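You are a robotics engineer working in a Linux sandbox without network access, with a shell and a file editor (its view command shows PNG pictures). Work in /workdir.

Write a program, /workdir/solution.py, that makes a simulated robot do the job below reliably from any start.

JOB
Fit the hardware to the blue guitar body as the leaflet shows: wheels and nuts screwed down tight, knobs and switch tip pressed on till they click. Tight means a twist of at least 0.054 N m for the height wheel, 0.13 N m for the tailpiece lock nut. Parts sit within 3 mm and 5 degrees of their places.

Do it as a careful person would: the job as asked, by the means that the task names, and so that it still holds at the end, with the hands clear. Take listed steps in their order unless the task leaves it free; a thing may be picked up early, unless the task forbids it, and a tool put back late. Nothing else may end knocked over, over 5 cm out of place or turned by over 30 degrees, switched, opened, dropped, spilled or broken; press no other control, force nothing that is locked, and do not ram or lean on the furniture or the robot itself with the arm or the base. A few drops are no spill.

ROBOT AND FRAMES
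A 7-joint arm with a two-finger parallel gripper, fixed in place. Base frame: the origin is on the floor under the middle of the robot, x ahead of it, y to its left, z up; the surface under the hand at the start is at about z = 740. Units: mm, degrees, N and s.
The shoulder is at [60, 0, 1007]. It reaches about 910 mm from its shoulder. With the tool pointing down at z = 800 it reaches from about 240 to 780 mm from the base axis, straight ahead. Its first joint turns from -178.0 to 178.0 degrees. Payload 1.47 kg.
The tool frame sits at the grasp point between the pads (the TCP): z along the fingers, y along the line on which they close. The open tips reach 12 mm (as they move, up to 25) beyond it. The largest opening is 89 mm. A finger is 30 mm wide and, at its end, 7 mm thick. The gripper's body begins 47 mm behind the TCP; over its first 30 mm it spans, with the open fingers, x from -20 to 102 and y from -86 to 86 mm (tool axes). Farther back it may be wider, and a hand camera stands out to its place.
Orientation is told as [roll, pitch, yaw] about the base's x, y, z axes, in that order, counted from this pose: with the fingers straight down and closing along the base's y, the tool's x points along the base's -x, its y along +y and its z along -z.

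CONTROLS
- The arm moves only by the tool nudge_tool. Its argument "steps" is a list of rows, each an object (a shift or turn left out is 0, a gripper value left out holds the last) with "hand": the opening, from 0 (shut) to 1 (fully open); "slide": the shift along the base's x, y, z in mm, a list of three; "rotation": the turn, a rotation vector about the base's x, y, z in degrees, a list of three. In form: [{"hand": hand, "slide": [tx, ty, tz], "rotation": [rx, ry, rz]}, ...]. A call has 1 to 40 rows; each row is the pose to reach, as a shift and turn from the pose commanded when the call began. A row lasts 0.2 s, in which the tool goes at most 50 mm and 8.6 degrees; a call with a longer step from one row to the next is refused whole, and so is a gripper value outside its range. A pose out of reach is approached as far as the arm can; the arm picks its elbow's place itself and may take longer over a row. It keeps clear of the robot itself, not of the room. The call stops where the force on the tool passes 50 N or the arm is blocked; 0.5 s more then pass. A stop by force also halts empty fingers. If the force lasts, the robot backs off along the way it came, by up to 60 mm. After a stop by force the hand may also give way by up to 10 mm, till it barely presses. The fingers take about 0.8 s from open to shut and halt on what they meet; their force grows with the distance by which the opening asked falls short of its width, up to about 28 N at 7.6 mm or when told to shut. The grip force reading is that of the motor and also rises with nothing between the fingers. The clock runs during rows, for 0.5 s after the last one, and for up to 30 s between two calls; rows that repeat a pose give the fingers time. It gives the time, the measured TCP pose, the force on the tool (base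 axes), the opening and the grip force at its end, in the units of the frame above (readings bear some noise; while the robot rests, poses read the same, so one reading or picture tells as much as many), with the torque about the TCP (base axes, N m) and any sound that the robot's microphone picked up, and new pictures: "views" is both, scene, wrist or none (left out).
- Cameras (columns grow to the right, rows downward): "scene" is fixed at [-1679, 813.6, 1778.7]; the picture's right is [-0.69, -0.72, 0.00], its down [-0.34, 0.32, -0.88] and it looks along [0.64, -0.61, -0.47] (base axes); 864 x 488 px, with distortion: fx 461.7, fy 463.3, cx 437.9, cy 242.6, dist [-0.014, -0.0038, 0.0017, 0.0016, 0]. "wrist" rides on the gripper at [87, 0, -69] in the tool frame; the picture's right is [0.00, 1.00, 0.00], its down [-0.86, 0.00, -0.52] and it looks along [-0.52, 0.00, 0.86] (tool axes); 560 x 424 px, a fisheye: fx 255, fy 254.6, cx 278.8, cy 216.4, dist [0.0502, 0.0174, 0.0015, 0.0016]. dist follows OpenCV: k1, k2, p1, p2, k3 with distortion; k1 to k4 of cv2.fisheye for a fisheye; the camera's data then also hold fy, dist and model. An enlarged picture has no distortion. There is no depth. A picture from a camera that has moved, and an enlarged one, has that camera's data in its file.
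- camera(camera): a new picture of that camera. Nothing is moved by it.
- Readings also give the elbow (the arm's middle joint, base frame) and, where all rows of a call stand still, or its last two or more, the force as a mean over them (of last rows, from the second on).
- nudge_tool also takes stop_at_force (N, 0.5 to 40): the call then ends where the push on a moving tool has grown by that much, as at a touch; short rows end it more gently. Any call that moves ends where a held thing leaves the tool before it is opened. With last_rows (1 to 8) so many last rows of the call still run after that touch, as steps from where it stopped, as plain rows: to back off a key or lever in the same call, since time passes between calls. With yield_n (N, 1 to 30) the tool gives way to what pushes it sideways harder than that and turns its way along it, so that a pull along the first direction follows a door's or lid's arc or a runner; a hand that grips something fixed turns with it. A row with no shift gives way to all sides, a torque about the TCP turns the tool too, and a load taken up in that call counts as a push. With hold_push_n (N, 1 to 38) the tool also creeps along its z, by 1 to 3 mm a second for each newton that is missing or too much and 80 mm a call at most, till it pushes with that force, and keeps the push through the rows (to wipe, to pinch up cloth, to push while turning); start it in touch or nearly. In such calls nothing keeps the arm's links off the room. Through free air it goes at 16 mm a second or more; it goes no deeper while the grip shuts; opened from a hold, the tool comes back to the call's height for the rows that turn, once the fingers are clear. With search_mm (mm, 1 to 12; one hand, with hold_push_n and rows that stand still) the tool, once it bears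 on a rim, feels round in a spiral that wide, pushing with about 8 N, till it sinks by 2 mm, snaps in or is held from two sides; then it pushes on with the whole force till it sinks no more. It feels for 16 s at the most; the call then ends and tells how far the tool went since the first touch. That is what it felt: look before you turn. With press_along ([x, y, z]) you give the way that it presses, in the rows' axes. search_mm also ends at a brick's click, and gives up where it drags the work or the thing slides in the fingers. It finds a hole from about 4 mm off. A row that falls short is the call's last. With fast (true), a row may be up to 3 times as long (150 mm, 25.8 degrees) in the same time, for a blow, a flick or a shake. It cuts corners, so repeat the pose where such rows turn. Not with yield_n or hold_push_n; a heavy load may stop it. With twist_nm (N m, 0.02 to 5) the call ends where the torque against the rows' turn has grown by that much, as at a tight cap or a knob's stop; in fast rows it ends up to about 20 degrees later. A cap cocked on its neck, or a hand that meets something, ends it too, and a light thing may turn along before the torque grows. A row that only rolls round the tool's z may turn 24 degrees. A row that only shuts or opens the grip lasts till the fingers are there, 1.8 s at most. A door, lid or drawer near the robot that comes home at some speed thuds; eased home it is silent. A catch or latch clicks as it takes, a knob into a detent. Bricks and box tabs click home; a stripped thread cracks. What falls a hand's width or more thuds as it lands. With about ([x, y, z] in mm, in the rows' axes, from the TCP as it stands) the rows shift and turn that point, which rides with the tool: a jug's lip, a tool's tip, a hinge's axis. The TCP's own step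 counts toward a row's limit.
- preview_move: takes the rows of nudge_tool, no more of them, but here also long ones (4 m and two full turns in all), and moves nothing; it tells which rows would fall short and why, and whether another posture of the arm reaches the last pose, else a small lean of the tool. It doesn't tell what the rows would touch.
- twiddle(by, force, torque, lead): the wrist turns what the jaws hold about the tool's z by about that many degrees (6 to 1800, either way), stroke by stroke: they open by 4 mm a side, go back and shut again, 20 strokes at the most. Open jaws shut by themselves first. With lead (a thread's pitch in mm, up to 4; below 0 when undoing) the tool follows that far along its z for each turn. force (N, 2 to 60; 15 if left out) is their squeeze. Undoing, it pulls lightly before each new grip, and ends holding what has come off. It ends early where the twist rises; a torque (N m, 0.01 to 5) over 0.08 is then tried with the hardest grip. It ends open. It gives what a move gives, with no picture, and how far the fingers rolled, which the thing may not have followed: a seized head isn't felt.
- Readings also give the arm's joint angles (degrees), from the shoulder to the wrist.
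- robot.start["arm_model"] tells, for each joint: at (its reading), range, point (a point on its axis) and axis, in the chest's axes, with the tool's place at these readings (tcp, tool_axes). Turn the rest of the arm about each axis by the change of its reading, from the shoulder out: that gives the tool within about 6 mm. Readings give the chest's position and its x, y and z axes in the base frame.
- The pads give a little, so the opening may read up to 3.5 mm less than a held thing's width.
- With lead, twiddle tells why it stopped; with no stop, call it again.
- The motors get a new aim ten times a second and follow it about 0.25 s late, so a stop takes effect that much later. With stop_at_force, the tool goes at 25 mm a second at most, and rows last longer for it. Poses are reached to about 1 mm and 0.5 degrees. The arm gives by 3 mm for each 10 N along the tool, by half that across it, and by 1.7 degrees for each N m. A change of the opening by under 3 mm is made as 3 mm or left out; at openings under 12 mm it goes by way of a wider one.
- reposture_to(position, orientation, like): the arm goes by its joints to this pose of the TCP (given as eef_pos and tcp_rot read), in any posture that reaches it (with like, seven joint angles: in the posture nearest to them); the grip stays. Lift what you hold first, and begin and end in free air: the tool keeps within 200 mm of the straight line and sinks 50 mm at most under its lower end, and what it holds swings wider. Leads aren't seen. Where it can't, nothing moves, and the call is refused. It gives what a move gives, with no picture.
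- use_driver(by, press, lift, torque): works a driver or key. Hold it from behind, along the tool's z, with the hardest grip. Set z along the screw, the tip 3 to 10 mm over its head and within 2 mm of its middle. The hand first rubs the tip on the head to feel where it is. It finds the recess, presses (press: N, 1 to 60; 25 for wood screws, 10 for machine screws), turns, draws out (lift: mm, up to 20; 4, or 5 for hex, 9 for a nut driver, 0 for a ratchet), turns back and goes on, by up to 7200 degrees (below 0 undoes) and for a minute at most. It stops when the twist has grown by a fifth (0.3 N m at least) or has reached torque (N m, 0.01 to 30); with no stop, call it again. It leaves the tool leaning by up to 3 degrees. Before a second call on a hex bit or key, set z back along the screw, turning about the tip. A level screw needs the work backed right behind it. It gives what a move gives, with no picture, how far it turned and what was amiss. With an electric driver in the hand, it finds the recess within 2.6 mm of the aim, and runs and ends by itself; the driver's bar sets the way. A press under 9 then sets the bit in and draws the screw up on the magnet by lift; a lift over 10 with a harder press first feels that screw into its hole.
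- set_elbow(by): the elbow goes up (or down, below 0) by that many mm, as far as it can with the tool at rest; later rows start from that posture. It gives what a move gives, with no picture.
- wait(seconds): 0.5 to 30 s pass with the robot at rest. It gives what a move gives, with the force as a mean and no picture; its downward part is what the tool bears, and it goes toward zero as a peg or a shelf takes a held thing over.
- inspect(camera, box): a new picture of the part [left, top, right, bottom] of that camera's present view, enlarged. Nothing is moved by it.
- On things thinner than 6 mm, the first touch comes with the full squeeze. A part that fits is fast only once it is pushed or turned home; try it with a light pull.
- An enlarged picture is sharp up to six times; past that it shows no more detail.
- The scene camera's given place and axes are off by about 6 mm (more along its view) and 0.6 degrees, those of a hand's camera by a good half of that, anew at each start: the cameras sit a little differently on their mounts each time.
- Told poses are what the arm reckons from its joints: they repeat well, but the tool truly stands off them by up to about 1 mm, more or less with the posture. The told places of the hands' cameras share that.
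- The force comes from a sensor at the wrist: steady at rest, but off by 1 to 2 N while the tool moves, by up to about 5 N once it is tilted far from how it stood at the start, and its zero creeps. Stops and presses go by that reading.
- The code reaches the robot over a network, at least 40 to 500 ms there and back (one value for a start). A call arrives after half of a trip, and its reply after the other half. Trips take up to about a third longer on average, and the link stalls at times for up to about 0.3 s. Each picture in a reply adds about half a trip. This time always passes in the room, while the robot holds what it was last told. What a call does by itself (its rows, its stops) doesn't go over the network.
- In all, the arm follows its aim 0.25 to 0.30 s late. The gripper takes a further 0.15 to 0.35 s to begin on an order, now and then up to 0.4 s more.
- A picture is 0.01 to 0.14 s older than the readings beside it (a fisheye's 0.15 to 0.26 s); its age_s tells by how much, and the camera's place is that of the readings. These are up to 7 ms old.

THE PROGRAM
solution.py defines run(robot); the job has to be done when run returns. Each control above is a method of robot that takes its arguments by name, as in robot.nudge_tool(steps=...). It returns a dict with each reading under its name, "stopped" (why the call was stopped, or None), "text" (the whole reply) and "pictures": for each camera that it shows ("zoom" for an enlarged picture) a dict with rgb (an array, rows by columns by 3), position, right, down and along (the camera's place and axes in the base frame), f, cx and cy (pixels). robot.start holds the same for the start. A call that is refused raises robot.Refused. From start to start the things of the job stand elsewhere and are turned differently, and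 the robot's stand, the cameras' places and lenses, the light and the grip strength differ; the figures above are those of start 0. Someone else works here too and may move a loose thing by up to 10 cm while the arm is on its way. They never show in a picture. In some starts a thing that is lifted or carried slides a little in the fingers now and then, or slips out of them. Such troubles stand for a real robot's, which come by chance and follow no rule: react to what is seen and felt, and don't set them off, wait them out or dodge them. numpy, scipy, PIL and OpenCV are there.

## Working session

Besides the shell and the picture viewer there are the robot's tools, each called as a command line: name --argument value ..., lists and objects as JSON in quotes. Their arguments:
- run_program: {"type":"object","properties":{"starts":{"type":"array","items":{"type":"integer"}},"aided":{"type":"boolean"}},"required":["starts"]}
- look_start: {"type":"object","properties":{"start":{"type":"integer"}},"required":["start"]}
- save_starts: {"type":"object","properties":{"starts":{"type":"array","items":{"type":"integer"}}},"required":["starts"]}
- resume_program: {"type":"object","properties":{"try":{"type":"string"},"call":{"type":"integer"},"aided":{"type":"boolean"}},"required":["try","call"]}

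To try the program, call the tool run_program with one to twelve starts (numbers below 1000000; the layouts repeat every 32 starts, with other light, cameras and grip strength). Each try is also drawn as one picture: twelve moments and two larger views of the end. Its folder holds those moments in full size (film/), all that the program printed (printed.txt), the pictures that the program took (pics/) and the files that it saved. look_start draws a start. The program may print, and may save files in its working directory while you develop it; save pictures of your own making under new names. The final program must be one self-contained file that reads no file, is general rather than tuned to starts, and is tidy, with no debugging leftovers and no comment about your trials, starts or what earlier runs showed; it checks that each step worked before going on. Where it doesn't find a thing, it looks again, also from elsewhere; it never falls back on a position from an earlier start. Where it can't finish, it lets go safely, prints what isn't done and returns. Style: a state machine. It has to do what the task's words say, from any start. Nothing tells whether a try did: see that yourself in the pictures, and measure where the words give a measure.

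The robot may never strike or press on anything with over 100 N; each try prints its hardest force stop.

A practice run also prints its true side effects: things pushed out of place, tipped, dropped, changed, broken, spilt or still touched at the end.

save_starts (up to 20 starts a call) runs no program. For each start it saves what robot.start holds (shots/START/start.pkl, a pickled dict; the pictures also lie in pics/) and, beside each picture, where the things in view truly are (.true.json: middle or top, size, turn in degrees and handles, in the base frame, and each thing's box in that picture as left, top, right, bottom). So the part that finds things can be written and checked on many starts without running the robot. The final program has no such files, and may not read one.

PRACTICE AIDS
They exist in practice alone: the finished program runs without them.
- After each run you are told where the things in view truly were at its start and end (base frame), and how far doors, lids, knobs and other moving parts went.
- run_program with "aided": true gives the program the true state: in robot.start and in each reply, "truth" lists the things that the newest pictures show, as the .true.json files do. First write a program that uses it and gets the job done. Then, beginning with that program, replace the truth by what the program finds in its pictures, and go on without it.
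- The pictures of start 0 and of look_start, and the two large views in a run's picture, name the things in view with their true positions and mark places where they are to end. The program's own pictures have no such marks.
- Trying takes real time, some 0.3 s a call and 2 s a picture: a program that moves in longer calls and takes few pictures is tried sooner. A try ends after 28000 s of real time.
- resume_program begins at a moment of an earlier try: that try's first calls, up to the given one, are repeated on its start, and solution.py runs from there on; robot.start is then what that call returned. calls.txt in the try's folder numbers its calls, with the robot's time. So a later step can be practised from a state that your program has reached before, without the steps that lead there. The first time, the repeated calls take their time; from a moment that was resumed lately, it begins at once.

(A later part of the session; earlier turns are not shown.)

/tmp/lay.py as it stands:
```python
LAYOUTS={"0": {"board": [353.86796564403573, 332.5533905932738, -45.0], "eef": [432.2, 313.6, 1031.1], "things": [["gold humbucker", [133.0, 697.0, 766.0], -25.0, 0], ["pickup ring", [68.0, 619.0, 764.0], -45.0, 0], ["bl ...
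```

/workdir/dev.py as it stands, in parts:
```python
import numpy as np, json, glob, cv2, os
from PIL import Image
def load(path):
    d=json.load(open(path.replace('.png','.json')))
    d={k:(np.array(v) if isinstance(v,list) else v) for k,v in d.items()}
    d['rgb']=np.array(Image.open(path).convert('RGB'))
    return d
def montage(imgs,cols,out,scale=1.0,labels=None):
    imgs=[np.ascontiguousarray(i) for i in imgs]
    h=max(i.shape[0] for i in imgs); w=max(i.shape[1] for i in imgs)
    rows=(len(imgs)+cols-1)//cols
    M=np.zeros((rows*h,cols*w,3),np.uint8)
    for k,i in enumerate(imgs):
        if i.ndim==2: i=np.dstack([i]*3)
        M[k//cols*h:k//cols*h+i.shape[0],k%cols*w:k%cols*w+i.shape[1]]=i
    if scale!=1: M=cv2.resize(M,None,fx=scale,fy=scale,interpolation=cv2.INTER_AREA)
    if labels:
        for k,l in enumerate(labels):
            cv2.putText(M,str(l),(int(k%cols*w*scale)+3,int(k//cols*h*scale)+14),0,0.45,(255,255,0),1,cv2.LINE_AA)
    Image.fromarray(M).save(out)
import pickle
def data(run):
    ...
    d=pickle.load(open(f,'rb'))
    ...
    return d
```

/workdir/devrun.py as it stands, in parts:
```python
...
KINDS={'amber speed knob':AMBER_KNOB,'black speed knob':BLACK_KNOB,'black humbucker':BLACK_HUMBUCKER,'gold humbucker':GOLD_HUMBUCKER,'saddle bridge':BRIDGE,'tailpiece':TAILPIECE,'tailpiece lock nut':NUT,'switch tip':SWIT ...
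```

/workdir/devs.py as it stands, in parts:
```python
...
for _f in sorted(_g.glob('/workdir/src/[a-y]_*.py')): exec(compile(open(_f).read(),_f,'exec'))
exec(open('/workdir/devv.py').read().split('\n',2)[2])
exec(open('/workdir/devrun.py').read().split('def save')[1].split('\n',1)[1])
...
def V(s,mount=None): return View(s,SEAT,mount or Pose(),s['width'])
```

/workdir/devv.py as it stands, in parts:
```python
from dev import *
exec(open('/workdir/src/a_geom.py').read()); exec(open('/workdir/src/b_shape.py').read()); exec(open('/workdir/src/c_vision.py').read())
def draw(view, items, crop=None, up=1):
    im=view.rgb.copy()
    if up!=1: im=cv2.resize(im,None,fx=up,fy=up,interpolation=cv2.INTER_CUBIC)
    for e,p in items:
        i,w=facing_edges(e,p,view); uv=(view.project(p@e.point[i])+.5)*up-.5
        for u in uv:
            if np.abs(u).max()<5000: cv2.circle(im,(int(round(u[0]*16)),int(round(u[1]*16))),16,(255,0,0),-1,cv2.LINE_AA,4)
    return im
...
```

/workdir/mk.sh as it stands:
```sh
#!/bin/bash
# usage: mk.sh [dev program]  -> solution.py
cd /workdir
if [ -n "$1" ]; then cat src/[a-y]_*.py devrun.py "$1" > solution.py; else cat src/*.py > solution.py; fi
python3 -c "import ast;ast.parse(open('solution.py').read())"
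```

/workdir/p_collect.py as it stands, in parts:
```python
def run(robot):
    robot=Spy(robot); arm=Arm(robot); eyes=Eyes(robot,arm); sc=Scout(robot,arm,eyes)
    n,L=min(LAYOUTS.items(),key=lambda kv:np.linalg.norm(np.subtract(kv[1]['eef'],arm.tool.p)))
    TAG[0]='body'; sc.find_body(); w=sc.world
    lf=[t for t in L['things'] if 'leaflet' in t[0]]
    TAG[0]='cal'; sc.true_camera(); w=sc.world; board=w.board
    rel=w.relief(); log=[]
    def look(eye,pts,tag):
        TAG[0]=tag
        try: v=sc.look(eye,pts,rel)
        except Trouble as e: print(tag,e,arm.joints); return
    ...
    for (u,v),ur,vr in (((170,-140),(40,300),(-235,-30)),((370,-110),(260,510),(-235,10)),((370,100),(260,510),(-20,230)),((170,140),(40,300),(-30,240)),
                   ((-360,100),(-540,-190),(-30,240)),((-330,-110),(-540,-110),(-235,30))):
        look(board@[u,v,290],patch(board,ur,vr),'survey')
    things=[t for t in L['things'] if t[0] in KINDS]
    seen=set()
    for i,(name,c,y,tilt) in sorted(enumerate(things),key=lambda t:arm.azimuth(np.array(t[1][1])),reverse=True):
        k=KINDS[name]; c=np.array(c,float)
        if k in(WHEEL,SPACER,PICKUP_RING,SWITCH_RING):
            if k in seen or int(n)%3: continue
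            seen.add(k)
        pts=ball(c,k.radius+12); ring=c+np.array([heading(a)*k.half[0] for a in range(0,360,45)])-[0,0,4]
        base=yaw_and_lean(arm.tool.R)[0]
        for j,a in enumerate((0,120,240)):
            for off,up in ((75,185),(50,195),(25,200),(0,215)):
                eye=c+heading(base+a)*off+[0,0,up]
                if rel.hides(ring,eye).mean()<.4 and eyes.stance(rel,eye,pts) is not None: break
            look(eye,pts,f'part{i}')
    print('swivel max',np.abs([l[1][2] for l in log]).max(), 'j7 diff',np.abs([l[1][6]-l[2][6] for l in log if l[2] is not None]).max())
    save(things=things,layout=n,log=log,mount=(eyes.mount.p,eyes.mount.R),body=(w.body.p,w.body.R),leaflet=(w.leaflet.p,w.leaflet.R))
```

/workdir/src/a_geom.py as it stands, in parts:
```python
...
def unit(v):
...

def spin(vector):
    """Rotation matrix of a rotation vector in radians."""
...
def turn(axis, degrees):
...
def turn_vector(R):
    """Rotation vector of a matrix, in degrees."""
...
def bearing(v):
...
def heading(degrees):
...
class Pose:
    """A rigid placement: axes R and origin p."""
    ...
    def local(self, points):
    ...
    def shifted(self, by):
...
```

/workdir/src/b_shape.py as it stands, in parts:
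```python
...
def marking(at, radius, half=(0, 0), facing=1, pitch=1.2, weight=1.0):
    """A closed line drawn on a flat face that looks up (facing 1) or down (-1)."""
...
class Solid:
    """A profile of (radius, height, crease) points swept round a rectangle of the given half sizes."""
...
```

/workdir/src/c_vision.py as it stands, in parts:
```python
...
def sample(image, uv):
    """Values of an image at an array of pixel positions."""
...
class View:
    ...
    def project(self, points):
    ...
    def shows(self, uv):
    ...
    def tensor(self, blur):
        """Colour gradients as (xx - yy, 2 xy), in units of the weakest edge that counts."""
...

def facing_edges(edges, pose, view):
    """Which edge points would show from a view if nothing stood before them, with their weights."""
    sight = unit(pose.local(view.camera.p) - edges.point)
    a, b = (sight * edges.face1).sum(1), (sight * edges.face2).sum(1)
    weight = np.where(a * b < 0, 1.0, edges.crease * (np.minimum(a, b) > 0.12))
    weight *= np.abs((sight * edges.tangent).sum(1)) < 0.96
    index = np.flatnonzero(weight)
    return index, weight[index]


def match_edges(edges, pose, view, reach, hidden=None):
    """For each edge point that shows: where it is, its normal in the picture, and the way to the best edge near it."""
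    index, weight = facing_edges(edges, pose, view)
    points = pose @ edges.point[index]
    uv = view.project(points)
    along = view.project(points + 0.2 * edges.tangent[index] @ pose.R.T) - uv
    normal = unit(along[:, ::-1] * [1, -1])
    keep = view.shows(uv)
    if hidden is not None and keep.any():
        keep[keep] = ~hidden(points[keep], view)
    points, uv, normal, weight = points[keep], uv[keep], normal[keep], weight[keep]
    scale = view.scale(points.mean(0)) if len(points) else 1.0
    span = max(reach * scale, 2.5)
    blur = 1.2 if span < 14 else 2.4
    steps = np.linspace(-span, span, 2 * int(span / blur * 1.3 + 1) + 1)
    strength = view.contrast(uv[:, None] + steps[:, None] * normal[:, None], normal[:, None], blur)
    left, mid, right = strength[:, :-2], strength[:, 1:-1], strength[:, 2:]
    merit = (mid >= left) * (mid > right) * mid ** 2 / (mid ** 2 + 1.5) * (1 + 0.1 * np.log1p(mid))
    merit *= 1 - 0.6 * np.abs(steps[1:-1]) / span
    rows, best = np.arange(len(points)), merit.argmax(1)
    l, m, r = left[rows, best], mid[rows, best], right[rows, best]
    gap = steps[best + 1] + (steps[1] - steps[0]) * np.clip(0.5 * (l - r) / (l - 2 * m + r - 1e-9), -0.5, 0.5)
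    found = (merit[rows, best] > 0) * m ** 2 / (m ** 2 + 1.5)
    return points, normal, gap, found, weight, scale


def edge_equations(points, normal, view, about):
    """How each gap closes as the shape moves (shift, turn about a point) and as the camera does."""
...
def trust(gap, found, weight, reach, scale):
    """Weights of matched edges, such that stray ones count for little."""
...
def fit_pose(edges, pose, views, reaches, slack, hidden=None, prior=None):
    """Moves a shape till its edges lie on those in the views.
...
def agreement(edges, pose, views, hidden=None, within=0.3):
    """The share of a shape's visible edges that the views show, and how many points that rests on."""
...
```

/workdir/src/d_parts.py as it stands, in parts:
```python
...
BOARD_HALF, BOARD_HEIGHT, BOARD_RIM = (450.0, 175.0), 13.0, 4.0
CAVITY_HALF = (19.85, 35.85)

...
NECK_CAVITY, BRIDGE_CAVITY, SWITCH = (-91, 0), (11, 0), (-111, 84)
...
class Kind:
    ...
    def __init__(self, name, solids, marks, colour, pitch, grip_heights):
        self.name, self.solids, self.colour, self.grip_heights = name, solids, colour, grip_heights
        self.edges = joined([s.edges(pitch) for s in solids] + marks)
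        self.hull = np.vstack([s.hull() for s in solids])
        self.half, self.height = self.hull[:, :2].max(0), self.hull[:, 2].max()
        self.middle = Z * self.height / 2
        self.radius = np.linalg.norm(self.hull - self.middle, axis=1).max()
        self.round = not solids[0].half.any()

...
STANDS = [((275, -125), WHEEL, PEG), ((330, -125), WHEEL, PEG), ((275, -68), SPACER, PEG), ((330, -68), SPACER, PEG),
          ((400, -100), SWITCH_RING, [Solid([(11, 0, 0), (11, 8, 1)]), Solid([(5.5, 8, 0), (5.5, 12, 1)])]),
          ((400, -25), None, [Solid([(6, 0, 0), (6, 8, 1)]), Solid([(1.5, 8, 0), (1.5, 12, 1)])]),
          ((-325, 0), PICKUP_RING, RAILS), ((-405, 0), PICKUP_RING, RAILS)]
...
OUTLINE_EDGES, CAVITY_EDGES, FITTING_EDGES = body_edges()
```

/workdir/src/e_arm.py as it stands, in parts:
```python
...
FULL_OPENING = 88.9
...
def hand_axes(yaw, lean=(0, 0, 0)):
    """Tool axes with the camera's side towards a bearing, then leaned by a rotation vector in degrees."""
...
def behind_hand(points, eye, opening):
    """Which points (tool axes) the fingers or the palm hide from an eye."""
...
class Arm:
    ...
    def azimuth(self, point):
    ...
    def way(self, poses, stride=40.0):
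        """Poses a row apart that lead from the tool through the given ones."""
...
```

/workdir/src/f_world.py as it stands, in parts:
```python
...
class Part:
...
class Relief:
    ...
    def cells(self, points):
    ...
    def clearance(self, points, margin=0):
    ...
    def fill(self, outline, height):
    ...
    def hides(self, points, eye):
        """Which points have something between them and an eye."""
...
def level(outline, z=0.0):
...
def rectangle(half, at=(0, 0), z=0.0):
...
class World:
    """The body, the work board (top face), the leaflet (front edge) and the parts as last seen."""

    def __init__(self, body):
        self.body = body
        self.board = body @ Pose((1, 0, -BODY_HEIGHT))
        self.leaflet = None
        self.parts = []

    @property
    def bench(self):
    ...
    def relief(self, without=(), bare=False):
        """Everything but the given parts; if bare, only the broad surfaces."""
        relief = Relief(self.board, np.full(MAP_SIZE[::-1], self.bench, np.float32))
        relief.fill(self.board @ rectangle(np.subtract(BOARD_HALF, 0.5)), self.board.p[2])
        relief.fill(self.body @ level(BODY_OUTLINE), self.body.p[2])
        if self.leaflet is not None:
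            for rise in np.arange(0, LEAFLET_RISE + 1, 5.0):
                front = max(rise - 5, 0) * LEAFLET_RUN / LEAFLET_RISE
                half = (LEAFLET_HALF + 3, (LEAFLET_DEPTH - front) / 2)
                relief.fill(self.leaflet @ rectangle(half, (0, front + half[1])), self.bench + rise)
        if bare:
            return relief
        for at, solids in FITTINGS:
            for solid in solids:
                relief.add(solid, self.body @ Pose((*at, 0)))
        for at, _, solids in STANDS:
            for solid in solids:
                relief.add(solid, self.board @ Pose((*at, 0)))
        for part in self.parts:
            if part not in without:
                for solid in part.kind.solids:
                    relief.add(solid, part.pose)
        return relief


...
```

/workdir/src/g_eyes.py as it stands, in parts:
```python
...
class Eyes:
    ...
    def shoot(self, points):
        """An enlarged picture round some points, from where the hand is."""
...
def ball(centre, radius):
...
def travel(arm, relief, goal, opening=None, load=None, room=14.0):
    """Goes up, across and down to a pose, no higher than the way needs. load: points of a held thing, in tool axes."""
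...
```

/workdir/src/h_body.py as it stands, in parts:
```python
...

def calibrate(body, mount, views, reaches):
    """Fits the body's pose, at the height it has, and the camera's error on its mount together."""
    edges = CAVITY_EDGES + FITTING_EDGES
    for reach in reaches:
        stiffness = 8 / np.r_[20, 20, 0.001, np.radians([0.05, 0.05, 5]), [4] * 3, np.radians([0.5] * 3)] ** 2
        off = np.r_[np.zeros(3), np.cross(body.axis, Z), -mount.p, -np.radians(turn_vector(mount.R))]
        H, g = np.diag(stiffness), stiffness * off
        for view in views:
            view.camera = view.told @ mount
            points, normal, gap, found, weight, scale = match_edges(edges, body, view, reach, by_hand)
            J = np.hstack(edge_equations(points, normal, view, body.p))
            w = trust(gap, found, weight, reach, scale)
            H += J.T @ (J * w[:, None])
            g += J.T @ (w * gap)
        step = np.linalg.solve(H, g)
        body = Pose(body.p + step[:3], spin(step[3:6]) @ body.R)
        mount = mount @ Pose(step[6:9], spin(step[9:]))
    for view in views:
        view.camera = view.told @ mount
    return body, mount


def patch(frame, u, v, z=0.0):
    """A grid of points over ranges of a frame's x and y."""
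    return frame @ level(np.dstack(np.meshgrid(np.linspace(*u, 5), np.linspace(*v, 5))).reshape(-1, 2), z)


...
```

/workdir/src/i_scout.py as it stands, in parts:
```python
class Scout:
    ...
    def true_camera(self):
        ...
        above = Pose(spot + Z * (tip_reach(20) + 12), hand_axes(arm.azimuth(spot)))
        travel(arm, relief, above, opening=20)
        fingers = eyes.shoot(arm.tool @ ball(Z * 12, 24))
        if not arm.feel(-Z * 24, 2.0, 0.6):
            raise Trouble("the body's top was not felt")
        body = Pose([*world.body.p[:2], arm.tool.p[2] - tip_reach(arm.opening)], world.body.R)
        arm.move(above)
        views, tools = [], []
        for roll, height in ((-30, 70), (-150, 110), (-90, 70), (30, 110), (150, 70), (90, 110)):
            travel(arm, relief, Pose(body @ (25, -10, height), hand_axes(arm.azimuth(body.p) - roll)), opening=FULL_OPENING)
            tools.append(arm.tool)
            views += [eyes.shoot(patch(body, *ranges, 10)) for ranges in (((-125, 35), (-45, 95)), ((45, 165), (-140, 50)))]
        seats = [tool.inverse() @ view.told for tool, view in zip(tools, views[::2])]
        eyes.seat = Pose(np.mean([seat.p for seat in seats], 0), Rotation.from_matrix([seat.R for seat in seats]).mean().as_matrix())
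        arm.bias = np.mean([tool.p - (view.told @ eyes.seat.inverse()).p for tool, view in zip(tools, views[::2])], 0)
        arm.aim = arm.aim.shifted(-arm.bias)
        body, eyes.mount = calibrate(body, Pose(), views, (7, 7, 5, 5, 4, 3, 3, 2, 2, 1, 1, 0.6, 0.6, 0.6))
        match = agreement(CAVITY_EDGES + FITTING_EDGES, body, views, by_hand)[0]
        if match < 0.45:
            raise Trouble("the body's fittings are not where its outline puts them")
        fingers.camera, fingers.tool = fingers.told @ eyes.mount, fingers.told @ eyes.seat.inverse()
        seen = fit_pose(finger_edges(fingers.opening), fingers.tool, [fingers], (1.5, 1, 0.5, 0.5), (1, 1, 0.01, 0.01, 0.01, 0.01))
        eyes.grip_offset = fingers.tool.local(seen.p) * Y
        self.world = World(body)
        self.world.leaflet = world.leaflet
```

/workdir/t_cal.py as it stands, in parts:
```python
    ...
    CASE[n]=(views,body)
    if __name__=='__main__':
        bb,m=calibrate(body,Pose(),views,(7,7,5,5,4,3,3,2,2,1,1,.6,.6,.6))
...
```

```bash
cd /workdir; cat >> src/c_vision.py <<'E'
class EdgeMap:
    """Where a view has edges in each of eight directions, on a coarse grid. Known edges count neither way."""

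    EVEN = 0.45

    def __init__(self, view, cell, span, known=()):
        self.view, self.cell, self.span = view, cell, span
        t = view.tensor(1.2)
        size = 2 * np.hypot(t[..., 0], t[..., 1])
        maps = []
        for a in np.arange(8) * np.pi / 4:
            power = np.maximum(3 * (t[..., 0] * math.cos(a) + t[..., 1] * math.sin(a)) - size, 0)
            found = cv2.dilate(power / (power + 1.5), np.ones((cell + 1,) * 2, np.uint8))[::cell, ::cell]
            maps.append(cv2.GaussianBlur(found, (0, 0), 0.6) - self.EVEN)
        self.maps = np.array(maps, np.float32)
        for edges, pose in known:
            self.discount(edges, pose)
        padded = np.pad(self.maps, ((0, 0), (2 * span,) * 2, (2 * span,) * 2))
        self.windows = np.lib.stride_tricks.sliding_window_view(padded, (2 * span + 1,) * 2, (1, 2))

    def places(self, edges, pose, border):
        """Direction, row, column and weight of the edge points that face the view and lie in it or its border."""
        points, uv, normal, weight = projected_edges(edges, pose, self.view)
        column, row = np.rint(uv / self.cell).astype(int).T + border
        keep = (np.minimum(row, column) >= 0) & (row < self.maps.shape[1] + 2 * border) & (column < self.maps.shape[2] + 2 * border)
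        direction = np.rint(np.arctan2(normal[:, 1], normal[:, 0]) * 8 / np.pi).astype(int) % 8
        return direction[keep], row[keep], column[keep], weight[keep], points[keep]

    def discount(self, edges, pose):
        direction, row, column, _, points = self.places(edges, pose, 0)
        if len(points):
            mask = np.zeros(self.maps.shape, np.uint8)
            for nearby in (-1, 0, 1):
                mask[(direction + nearby) % 8, row, column] = 1
            radius = 1 + round(2.0 * self.view.scale(points.mean(0)) / self.cell)
            mask = np.array([cv2.dilate(m, np.ones((2 * radius + 1,) * 2, np.uint8)) for m in mask])
            self.maps[mask > 0] = np.minimum(self.maps[mask > 0], 0)

    def scores(self, edges, pose):
        """How well a shape's edges are met, for each shift by whole cells."""
        direction, row, column, weight, _ = self.places(edges, pose, self.span)
        return np.tensordot(weight.astype(np.float32), self.windows[direction, row, column], 1)

    def best_shift(self, edges, pose):
        """The shift in pixels that lays a shape best on the edges."""
        scores = self.scores(edges, pose)
        return (np.array(np.unravel_index(scores.argmax(), scores.shape))[::-1] - self.span) * self.cell


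E
python3 - <<'E'
s=open('/workdir/src/c_vision.py').read()
a=s.index('def facing_edges'); b=s.index('    keep = view.shows(uv)')
s=s[:a]+'''def projected_edges(edges, pose, view):
    """The edge points that would show if nothing stood before them, with their pixels, normals there and weights."""
    sight = unit(pose.local(view.camera.p) - edges.point)
    a, b, end_on = (np.einsum("ij,ij->i", sight, v) for v in (edges.face1, edges.face2, edges.tangent))
    weight = np.where(a * b < 0, 1.0, edges.crease * (np.minimum(a, b) > 0.12)) * (np.abs(end_on) < 0.96)
    index = np.flatnonzero(weight)
    points = pose @ edges.point[index]
    uv = view.project(points)
    along = view.project(points + 0.2 * edges.tangent[index] @ pose.R.T) - uv
    return points, uv, unit(along[:, ::-1] * [1, -1]), weight[index]


def match_edges(edges, pose, view, reach, hidden=None, shift=(0, 0)):
    """For each edge point that shows: where it is, its normal in the picture, and the way to the best edge near it."""
    points, uv, normal, weight = projected_edges(edges, pose, view)
    uv = uv + shift
'''+s[b:]
open('/workdir/src/c_vision.py','w').write(s)
s=open('/workdir/devv.py').read()
s=s.replace("i,w=facing_edges(e,p,view); uv=(view.project(p@e.point[i])+.5)*up-.5","uv=(projected_edges(e,p,view)[1]+.5)*up-.5")
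open('/workdir/devv.py','w').write(s)
s=open('/workdir/src/h_body.py').read()
a=s.index('def calibrate'); b=s.index('def patch')
s=s[:a]+'''def calibrate(body, views):
    """Fits the body's pose, at the height it has, and the camera's error on its mount together."""
    edges, mount = CAVITY_EDGES + FITTING_EDGES, Pose()
    maps = [EdgeMap(view, 2, round(6 * view.scale(body.p))) for view in views]
    stiffness = 8 / np.r_[20, 20, 0.001, np.radians([0.05, 0.05, 5]), [4] * 3, np.radians([0.5] * 3)] ** 2
    for reach in (14, 14, 7, 7, 4, 4, 2, 2, 1, 1, 0.6, 0.6, 0.6):
        off = np.r_[np.zeros(3), np.cross(body.axis, Z), -mount.p, -np.radians(turn_vector(mount.R))]
        H, g = np.diag(stiffness), stiffness * off
        for view, edge_map in zip(views, maps):
            shift = edge_map.best_shift(edges, body) if reach > 2 else np.zeros(2)
            points, normal, gap, found, weight, scale = match_edges(edges, body, view, min(reach, 2), by_hand, shift)
            J = np.hstack(edge_equations(points, normal, view, body.p))
            w = trust(gap, found, weight, min(reach, 2), scale) / (1 + (np.linalg.norm(shift) / scale / reach * 2) ** 2) ** 2
            H += J.T @ (J * w[:, None])
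            g += J.T @ (w * (gap + normal @ shift))
        step = np.linalg.solve(H, g)
        body = Pose(body.p + step[:3], spin(step[3:6]) @ body.R)
        mount = mount @ Pose(step[6:9], spin(step[9:]))
        for view in views:
            view.camera = view.told @ mount
    return body, mount


'''+s[b:]
open('/workdir/src/h_body.py','w').write(s)
s=open('/workdir/src/i_scout.py').read()
s=s.replace("calibrate(body, Pose(), views, (7, 7, 5, 5, 4, 3, 3, 2, 2, 1, 1, 0.6, 0.6, 0.6))","calibrate(body, views)")
open('/workdir/src/i_scout.py','w').write(s)
s=open('/workdir/t_cal.py').read()
s=s[:s.index("    if __name__")]+'''    for d,a in (((0,0,0),0),((4,-3,0),1),((-3,5,0),-1.2)):
        for v in views: v.camera=v.told
        t=time.time(); bb,m=calibrate(Pose(body.p+d,turn(Z,a)@body.R),views)
        print(n,bb.p-body.p,turn_vector(bb.R@body.R.T),m.p,turn_vector(m.R),'all %.2f'%agreement(CAVITY_EDGES+FITTING_EDGES,bb,views,by_hand)[0],round(time.time()-t,1))
'''
open('/workdir/t_cal.py','w').write(s)
E
./py t_cal.py
```

```text
32 [ 1.51 -0.14  0.  ] [-0.02 -0.04  0.07] [ 0.17 -0.28  1.87] [-0.07  0.07  0.1 ] all 0.68 0.6
32 [ 1.51 -0.15  0.  ] [-0.02 -0.04  0.07] [ 0.17 -0.25  1.86] [-0.07  0.07  0.1 ] all 0.68 0.4
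32 [ 1.51 -0.14  0.  ] [-0.02 -0.04  0.07] [ 0.18 -0.29  1.88] [-0.08  0.07  0.1 ] all 0.68 0.4
33 [ 0.88 -0.49 -0.  ] [-0.03 -0.01 -0.22] [-1.81  5.37 -3.37] [-0.67 -0.07  0.05] all 0.69 0.6
33 [ 0.88 -0.49 -0.  ] [-0.03 -0.01 -0.22] [-1.81  5.37 -3.37] [-0.67 -0.07  0.05] all 0.69 0.4
33 [ 0.88 -0.49 -0.  ] [-0.03 -0.01 -0.22] [-1.82  5.36 -3.36] [-0.67 -0.07  0.05] all 0.69 0.4
35 [-0.33  0.92 -0.  ] [-0.03 -0.01  0.1 ] [-0.88 -2.83 -1.96] [-0.01 -0.15 -0.  ] all 0.63 0.6
35 [-0.33  0.92 -0.  ] [-0.03 -0.01  0.1 ] [-0.88 -2.83 -1.96] [-0.01 -0.15 -0.  ] all 0.63 0.4
35 [-0.33  0.92 -0.  ] [-0.03 -0.01  0.09] [-0.88 -2.82 -1.96] [-0.01 -0.14 -0.  ] all 0.63 0.4
37 [-0.91 -0.96 -0.  ] [-0.05 -0.04 -0.28] [ 3.77  2.72 -0.22] [ 0.07 -0.07 -0.02] all 0.67 0.7
37 [-0.91 -0.97 -0.  ] [-0.05 -0.04 -0.28] [ 3.78  2.73 -0.22] [ 0.07 -0.07 -0.02] all 0.67 0.4
37 [-0.91 -0.96 -0.  ] [-0.05 -0.04 -0.28] [ 3.76  2.72 -0.22] [ 0.06 -0.06 -0.02] all 0.67 0.4
39 [ 0.06  0.79 -0.  ] [ 0.06  0.01 -0.07] [3.24 1.84 0.86] [ 0.04 -0.11 -0.28] all 0.72 0.7
39 [ 0.06  0.79 -0.  ] [ 0.06  0.01 -0.07] [3.24 1.84 0.86] [ 0.04 -0.12 -0.28] all 0.72 0.4
39 [ 0.06  0.79 -0.  ] [ 0.06  0.01 -0.07] [3.23 1.84 0.86] [ 0.04 -0.11 -0.28] all 0.72 0.4
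42 [-0.79  0.92  0.  ] [-0.01 -0.   -0.02] [-4.39 -2.29  2.37] [-0.17 -0.07  0.18] all 0.72 0.6
42 [-0.79  0.92  0.  ] [-0.01 -0.   -0.02] [-4.39 -2.29  2.37] [-0.17 -0.07  0.18] all 0.72 0.4
42 [-0.79  0.92  0.  ] [-0.01 -0.   -0.02] [-4.39 -2.29  2.37] [-0.17 -0.07  0.18] all 0.72 0.4
45 [-0.21  0.94 -0.  ] [-0.02 -0.04 -0.09] [-1.71  2.25  0.15] [-0.   -0.16  0.06] all 0.70 0.7
45 [-0.21  0.94 -0.  ] [-0.02 -0.04 -0.09] [-1.71  2.25  0.15] [-0.   -0.16  0.06] all 0.70 0.4
45 [-0.21  0.94 -0.  ] [-0.02 -0.04 -0.09] [-1.71  2.25  0.15] [-0.   -0.16  0.06] all 0.70 0.4
46 [ 0.81 -0.59 -0.  ] [-0.04 -0.01  0.27] [-2.8   1.61  1.11] [-0.45 -0.38 -0.07] all 0.69 0.6
46 [ 0.81 -0.59 -0.  ] [-0.04 -0.01  0.27] [-2.8   1.62  1.11] [-0.45 -0.38 -0.07] all 0.69 0.4
46 [ 0.81 -0.59 -0.  ] [-0.04 -0.01  0.27] [-2.8   1.61  1.11] [-0.46 -0.38 -0.07] all 0.69 0.4
```

```bash
cd /workdir; python3 - <<'E'
s=open('src/f_world.py').read()
s=s.replace('''    """The body, the work board (top face), the leaflet (front edge) and the parts as last seen."""
''','''    """The body and the work board (top faces), the leaflet (front edge) and the parts, as last seen."""
''')
s=s.replace('''        self.parts = []
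''','''        self.parts = []
        self.clutter = []
''')
s=s.replace('''        if self.leaflet is not None:
''','''        for at in (NECK_CAVITY, BRIDGE_CAVITY):
            relief.fill(self.body @ rectangle(np.subtract(CAVITY_HALF, 0.5), at), self.body.p[2] - CAVITY_DEPTH)
        if self.leaflet is not None:
''')
open('src/f_world.py','w').write(s)
s=open('src/d_parts.py').read()
s=s.replace("CAVITY_HALF = (19.85, 35.85)","CAVITY_HALF, CAVITY_DEPTH = (19.85, 35.85), 17.0")
s=s.replace("self.name, self.solids, self.colour, self.grip_heights = name, solids, colour, grip_heights","self.name, self.solids, self.colour, self.pitch, self.grip_heights = name, solids, colour, pitch, grip_heights")
s=s.rstrip('\n')+'''
BOARD_EDGES = (Solid([(0.01, -BOARD_HEIGHT, 1), (0.01, 0, 1)], BOARD_HALF, sides=4).edges(2.0)
               + marking((0, 0, 0), 0.01, np.subtract(BOARD_HALF, BOARD_RIM), pitch=2.0))


'''
open('src/d_parts.py','w').write(s)
E
cat > src/hh_find.py <<'E'
# ---------------------------------------------------------------- telling the parts

BENCH_FRONT = -208.0
GRID = 2.0


def unexplained(world, relief, view, zone):
    """The places in a zone of the board (x range, y range) where a view shows edges that nothing known accounts for."""
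    u, v = np.arange(*zone[0], GRID), np.arange(max(zone[1][0], BENCH_FRONT), zone[1][1], GRID)
    points = world.board @ level(np.dstack(np.meshgrid(u, v)).reshape(-1, 2))
    ground = world.relief(bare=True).at(points)
    points[:, 2] = ground + 3
    uv = view.project(points)
    free = view.shows(uv) & (relief.at(points, 3) < ground + BOARD_HEIGHT + 1) & (relief.at(points, 3) < world.board.p[2] + 1)
    free |= view.shows(uv) & (ground > world.board.p[2] + 1) & (relief.at(points, 3) < ground + 1)
    free[free] = ~(relief.hides(points[free], view.camera.p) | view.behind_hand(points[free]))
    free = cv2.erode(free.reshape(len(v), len(u)).astype(np.uint8), np.ones((5, 5), np.uint8), borderValue=1).ravel() > 0
    strength = EdgeMap(view, 2, 0, [(BOARD_EDGES, world.board)]).maps.max(0)
    return points[free & (sample(strength, uv / 2) > 0.25)]


def clusters(points, gap=5.0):
    """Groups of points that hang together."""
    if len(points) == 0:
        return []
    cells = np.rint((points[:, :2] - points[:, :2].min(0)) / GRID).astype(int)
    image = np.zeros(cells.max(0) + 1, np.uint8)
    image[tuple(cells.T)] = 1
    count, labels = cv2.connectedComponents(cv2.dilate(image, np.ones((round(gap / GRID) + 1,) * 2, np.uint8)))
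    return [points[labels[tuple(cells.T)] == label] for label in range(1, count)]


def resting_axes(kind, slopes):
    """The ways a part may lie; one that is not round lies on a face, level or on one of the slopes (rotations)."""
    if kind.round:
        return [turn(heading(a), tilt) for tilt in np.arange(9) * 22.5
                for a in np.linspace(0, 360, 1 + int(23 * math.sin(math.radians(tilt))), endpoint=False)]
    step = 200 / kind.half[1]
    return [slope @ turn(Z, yaw) @ turn(Y, roll) for slope in slopes
            for roll, sweep in ((0, 180), (90, 360), (180, 180)) for yaw in np.arange(0, sweep, step)]


def slopes_near(world, spot, radius):
    """Level, and the tilts of a thing that leans on an edge of the board."""
    slopes, local = [np.eye(3)], world.board.local(spot)
    for k in (0, 1):
        if abs(abs(local[k]) - BOARD_HALF[k]) < radius:
            slopes += [turn(np.cross(Z, world.board.R[:, k] * np.sign(local[k])), tilt) for tilt in (12, 24, 36)]
    return slopes


def warmth(part, views):
    """How far a part's colour leans to yellow: about 0 for grey or black."""
    colours = []
    for view in views:
        points = projected_edges(part.kind.edges, part.pose, view)[0]
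        uv = view.project(part.centre + 0.85 * (points - part.centre))
        colours.append(sample(view.rgb, uv[view.shows(uv)]).astype(float))
    red, green, blue = np.vstack(colours).T
    return np.median((red - blue) / (red + blue + 20))


def recognise(world, views, spot, reach, kinds):
    """The part, of one of the kinds, that the views show within reach of a spot on the ground, and its merit."""
    relief = world.relief(bare=True)
    ground = relief.at(ball(spot, 14))
    spot = np.array([*spot[:2], (ground.min() + ground.max()) / 2])
    across, up = np.arange(-reach, reach + 0.1, reach / 16), np.arange(-1.5, np.ptp(ground) + 2) - np.ptp(ground) / 2
    offsets = np.stack(np.meshgrid(across, across, up), -1).reshape(-1, 3)
    maps, lookups = [], []
    for view in views:
        cells = np.rint((view.project(spot + offsets) - view.project(spot)) / 4).astype(int)
        maps.append(EdgeMap(view, 4, np.abs(cells).max(), [(BOARD_EDGES, world.board)]))
        lookups.append((cells + maps[-1].span) @ [1, 2 * maps[-1].span + 1])
    results = []
    for kind in {kind.edges_of: kind for kind in kinds}.values():
        guesses = []
        for R in resting_axes(kind, slopes_near(world, spot, kind.radius)):
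            pose = Pose(spot - R @ kind.middle - Z * ((kind.hull - kind.middle) @ R[2]).min(), R)
            scores = sum(m.scores(kind.edges, pose).ravel()[lookup] for m, lookup in zip(maps, lookups))
            guesses.append((scores.max(), pose.shifted(offsets[scores.argmax()])))
        for _, pose in sorted(guesses, key=lambda guess: -guess[0])[:8]:
            pose = fit_pose(kind.edges, pose, views, (2, 2, 1.2, 1.2, 0.7, 0.5, 0.5), (4, 4, 4, 15, 15, 15), by_hand)
            share, count = agreement(kind.edges, pose, views, by_hand)
            gap = relief.clearance(pose @ kind.hull)
            results.append(((share - 0.3) * count * kind.pitch / len(views), share, gap, Part(kind, pose)))
    return sorted(results, key=lambda r: -r[0])


E
sed -i 's/        self.round = not solids\[0\].half.any()/        self.round = not solids[0].half.any()\n        self.edges_of = tuple(self.hull.max(0))/' src/d_parts.py
cat > t_blob.py <<'E'
from devs import *
import sys
RUNS=['012_start6','013_start9','013_start15','023_start32','023_start39','023_start45']+[os.path.basename(os.path.dirname(f)) for f in sorted(glob.glob('runs/024*/data.pkl'))]
ZONES=(((40,300),(-235,-30)),((260,510),(-235,10)),((260,510),(-20,230)),((40,300),(-30,240)),((-540,-190),(-30,240)),((-540,-110),(-235,30)))
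def setup(run):
    d=data(run); w=World(Pose(*d['body'])); w.leaflet=Pose(*d['leaflet']); m=Pose(*d['mount'])
    for at,k,_ in STANDS:
        if k: w.parts.append(Part(k,w.board@Pose((*at,8))))
    return d,w,m
if __name__=='__main__':
  ims=[]
  for run in RUNS:
    d,w,m=setup(run); views=[V(s,m) for s in d['shots'] if s['tag']=='survey']
    b=fit_pose(BOARD_EDGES,w.board,views,(3,2,1.5,1),(2,2,.01,.001,.001,.4),lambda p,v:v.behind_hand(p)|w.relief().hides(p,v.camera.p)); 
    print(run,'board',w.board.local(b.p),turn_vector(b.R@w.board.R.T)); w.board=b
    rel=w.relief(); t=time.time()
    pts=np.vstack([unexplained(w,rel,v,z) for v,z in zip(views,ZONES)])
    im=np.full((260,560,3),40,np.uint8); f=lambda p:tuple(np.int32((w.board.local(p)[:2]*[1,-1]+[560,260])/2))
    for c in clusters(pts):
        col=(255,255,255) if len(c)>12 else (255,0,0)
        for p in c: im[f(p)[::-1]]=col
    for name,c,y,tl in d['things']: cv2.circle(im,f(np.array(c)),int(KINDS[name].radius/2+3),(0,255,0),1)
    ims.append(im)
  montage(ims,2,'/tmp/a.png',1.4)
E
./py t_blob.py
```

```text
Traceback (most recent call last):
  File "/workdir/t_blob.py", line 13, in <module>
    d,w,m=setup(run); views=[V(s,m) for s in d['shots'] if s['tag']=='survey']
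          ~~~~~^^^^^
  File "/workdir/t_blob.py", line 6, in setup
    d=data(run); w=World(Pose(*d['body'])); w.leaflet=Pose(*d['leaflet']); m=Pose(*d['mount'])
                               ~^^^^^^^^
KeyError: 'body'
```

View /tmp/a.png

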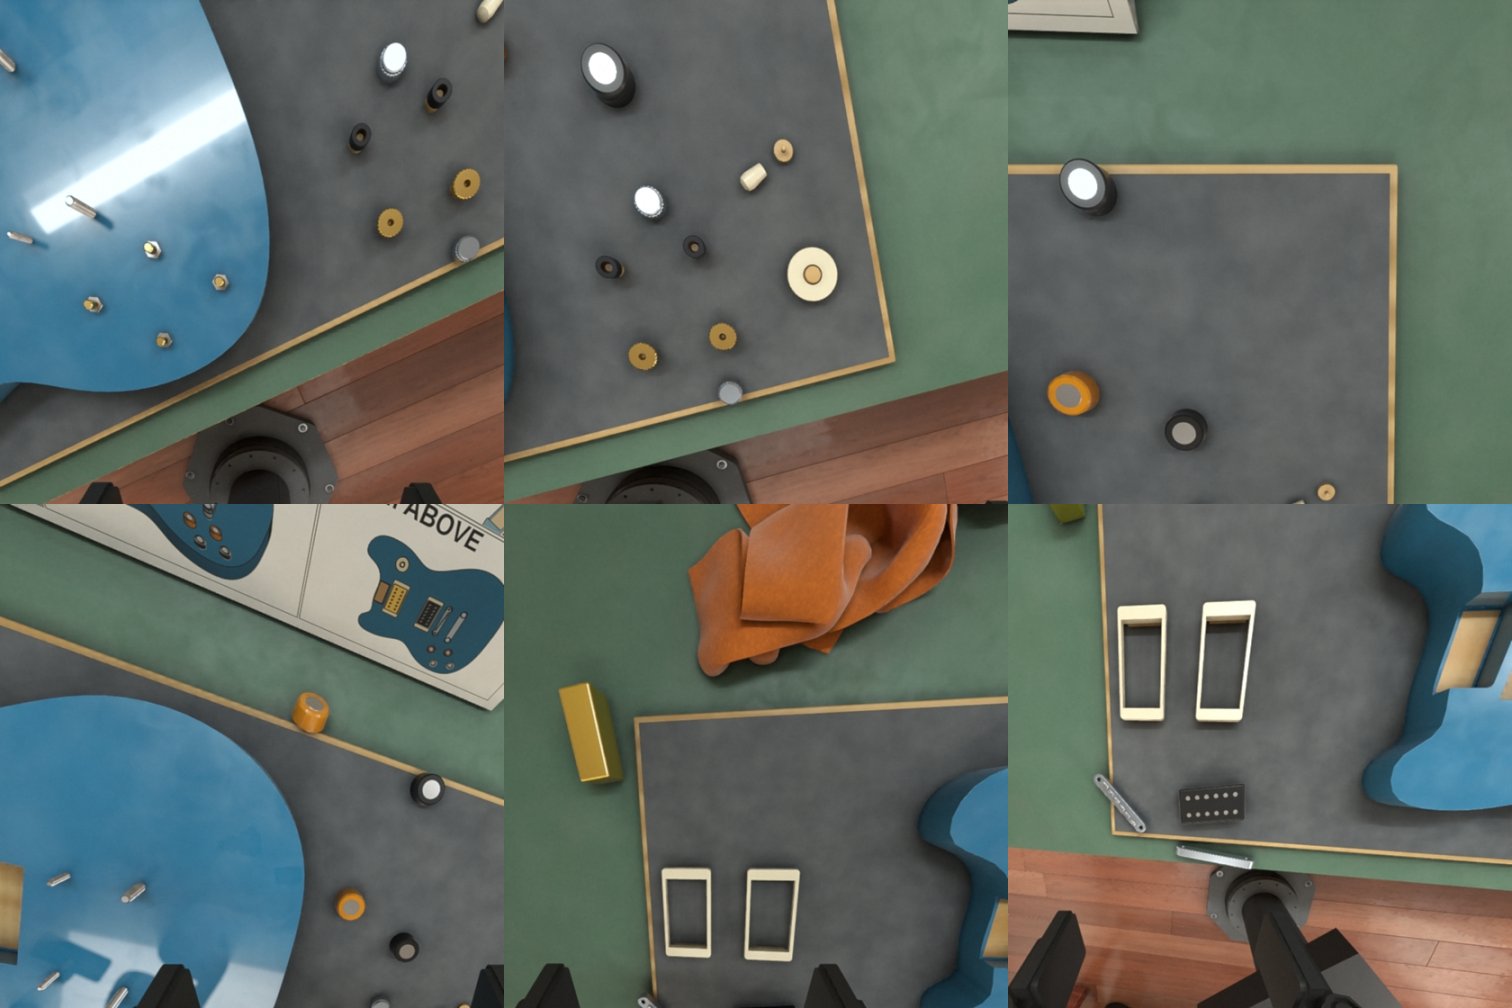

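```bash
cd /workdir; sed -i "s/RUNS=\['012_start6',/RUNS=[/" t_blob.py; ./py - <<'E'
from t_blob import *
for run in RUNS:
    d,w,m=setup(run); print(run,w.board.local(w.leaflet.p),bearing(w.leaflet.R[:,0])-bearing(w.board.R[:,0]),[ (w.board.local(Pose([*t[1][:2],740],turn(Z,t[2]))@[0,-96.5,0]),t[2]-bearing(w.board.R[:,0])) for t in LAY[d['layout']]['things'] if 'leaflet' in t[0]],d['things'][0])
E
./py t_blob.py
```

```text
013_start9 [ 83.95 238.06 -14.93] 4.6413038052540685 [(array([ 84.93, 238.72, -13.31]), 5.113872084022162)] ['gold humbucker', [633.0, 501.0, 766.0], 73.0, 0]
013_start15 [100.84 241.14 -15.24] -0.1063421169713692 [(array([104.18, 234.52, -13.39]), 0.04535189627695502)] ['gold humbucker', [230.0, 823.0, 759.0], 143.0, 90]
023_start32 [ 94.11 241.48 -12.52] 1.7246035191231641 [(array([ 93.43, 237.33, -13.65]), 1.9326062851343977)] ['gold humbucker', [133.0, 697.0, 766.0], -25.0, 0]
023_start39 [ 98.4  240.19 -12.92] 4.592365958109127 [(array([542.32,  18.  , -13.22]), -45.73268658838903)] ['gold humbucker', [755.0, 458.0, 760.0], 97.0, 24]
023_start45 [ 60.9  202.02 -12.65] -1.043778868835787 [(array([190.14,  89.03, -12.63]), 2.09195533109947)] ['gold humbucker', [527.0, 368.0, 766.0], -156.0, 0]
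013_start9 board [ 0.87 -0.25  0.  ] [0. 0. 0.]Traceback (most recent call last):
  File "/workdir/t_blob.py", line 17, in <module>
    pts=np.vstack([unexplained(w,rel,v,z) for v,z in zip(views,ZONES)])
                   ^^^^^^^^^^^
NameError: name 'unexplained' is not defined
```

View /tmp/a.png

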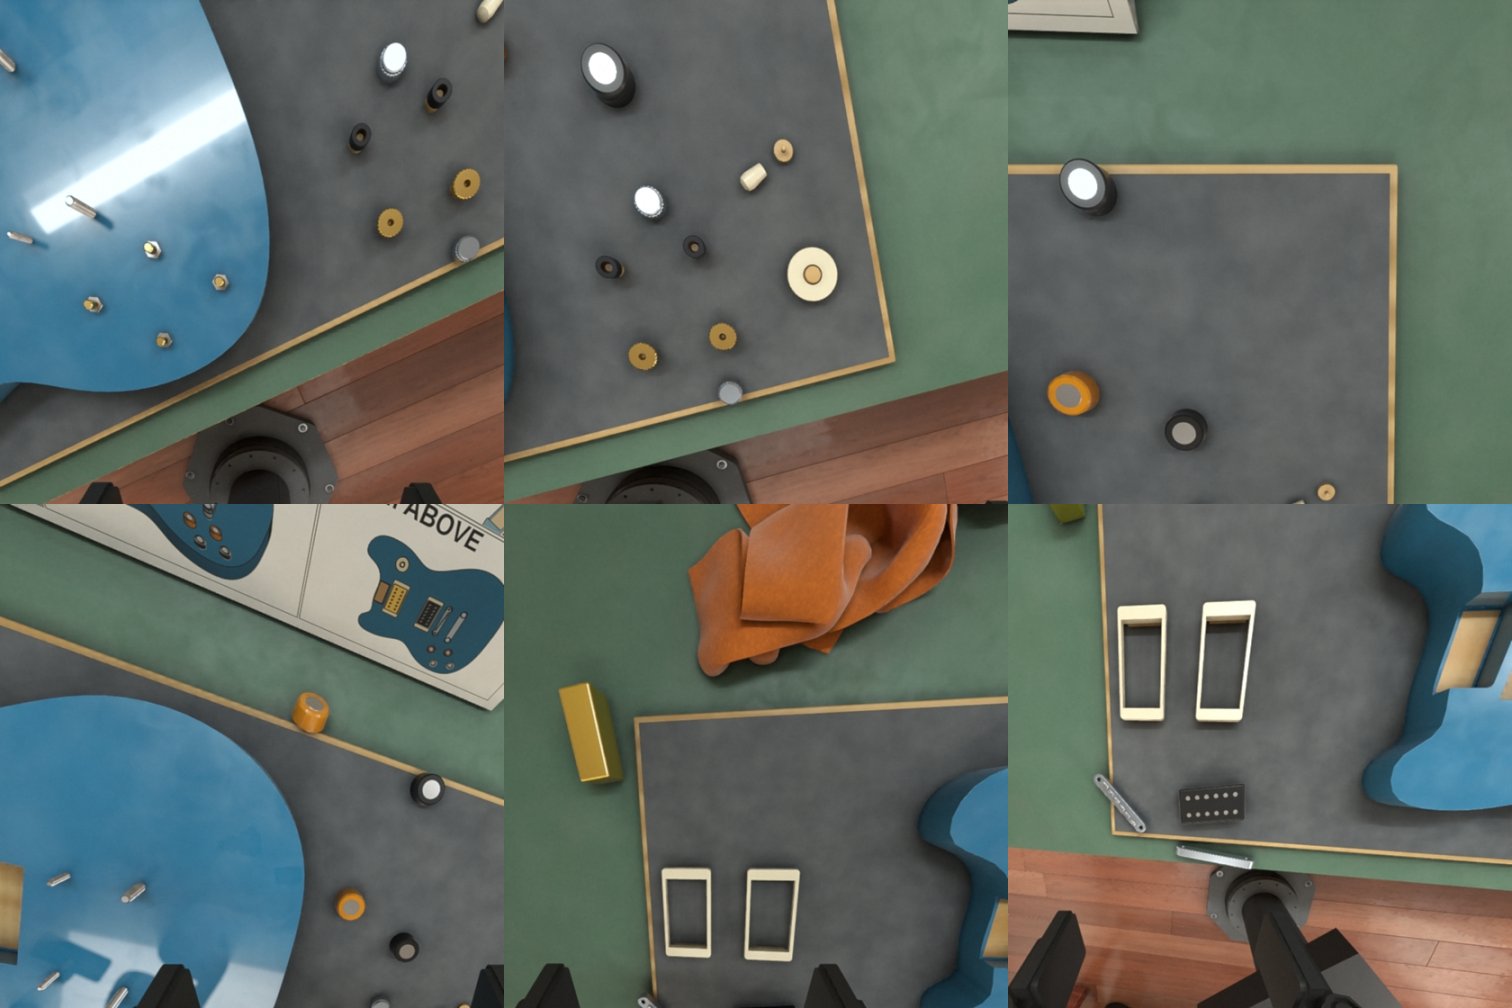

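```bash
cd /workdir; mv src/i_scout.py src/j_scout.py; mv src/hh_find.py src/i_find.py; python3 - <<'E'
s=open('p_collect.py').read()
s=s.replace("n,L=min(LAYOUTS.items(),key=lambda kv:np.linalg.norm(np.subtract(kv[1]['eef'],arm.tool.p)))",
"n,L=min(LAYOUTS.items(),key=lambda kv:sum(min(np.linalg.norm(np.subtract(t['centre'],q[1])) for q in kv[1]['things']) for t in robot.start['truth']))")
s=s.replace("if k in seen or int(n)%3: continue","if k in seen or int(n)%5: continue")
s=s.replace("    print('swivel","    print(n,bearing(w.body.R[:,0]),'swivel")
open('p_collect.py','w').write(s)
s=open('src/j_scout.py').read()
old=s[s.index("        for roll, height in ((-30"):s.index("        seats = ")]
new='''        stations = [((-50, 25), (-125, 65), (-45, 95)), ((100, -40), (45, 165), (-140, 50))]
        for (at, *ranges), way in zip(stations, (1, -1)):
            for roll, height in ((-150, 110), (-90, 70), (-30, 110), (30, 70), (90, 110), (150, 70))[::way]:
                spot = body @ (*at, height)
                travel(arm, relief, Pose(spot, hand_axes(arm.azimuth(spot) - roll)), opening=FULL_OPENING)
                tools.append(arm.tool)
                views.append(eyes.shoot(patch(body, *ranges, 10)))
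'''
s=s.replace(old,new).replace("zip(tools, views[::2])","zip(tools, views)")
open('src/j_scout.py','w').write(s)
E
cat /tmp/lay.py p_collect.py > /tmp/p.py; ./mk.sh /tmp/p.py; rm runs/023_start39/data.pkl runs/023_start45/data.pkl; sed -i "s/,'023_start39','023_start45'//" t_blob.py
```

```text
(no output)
```

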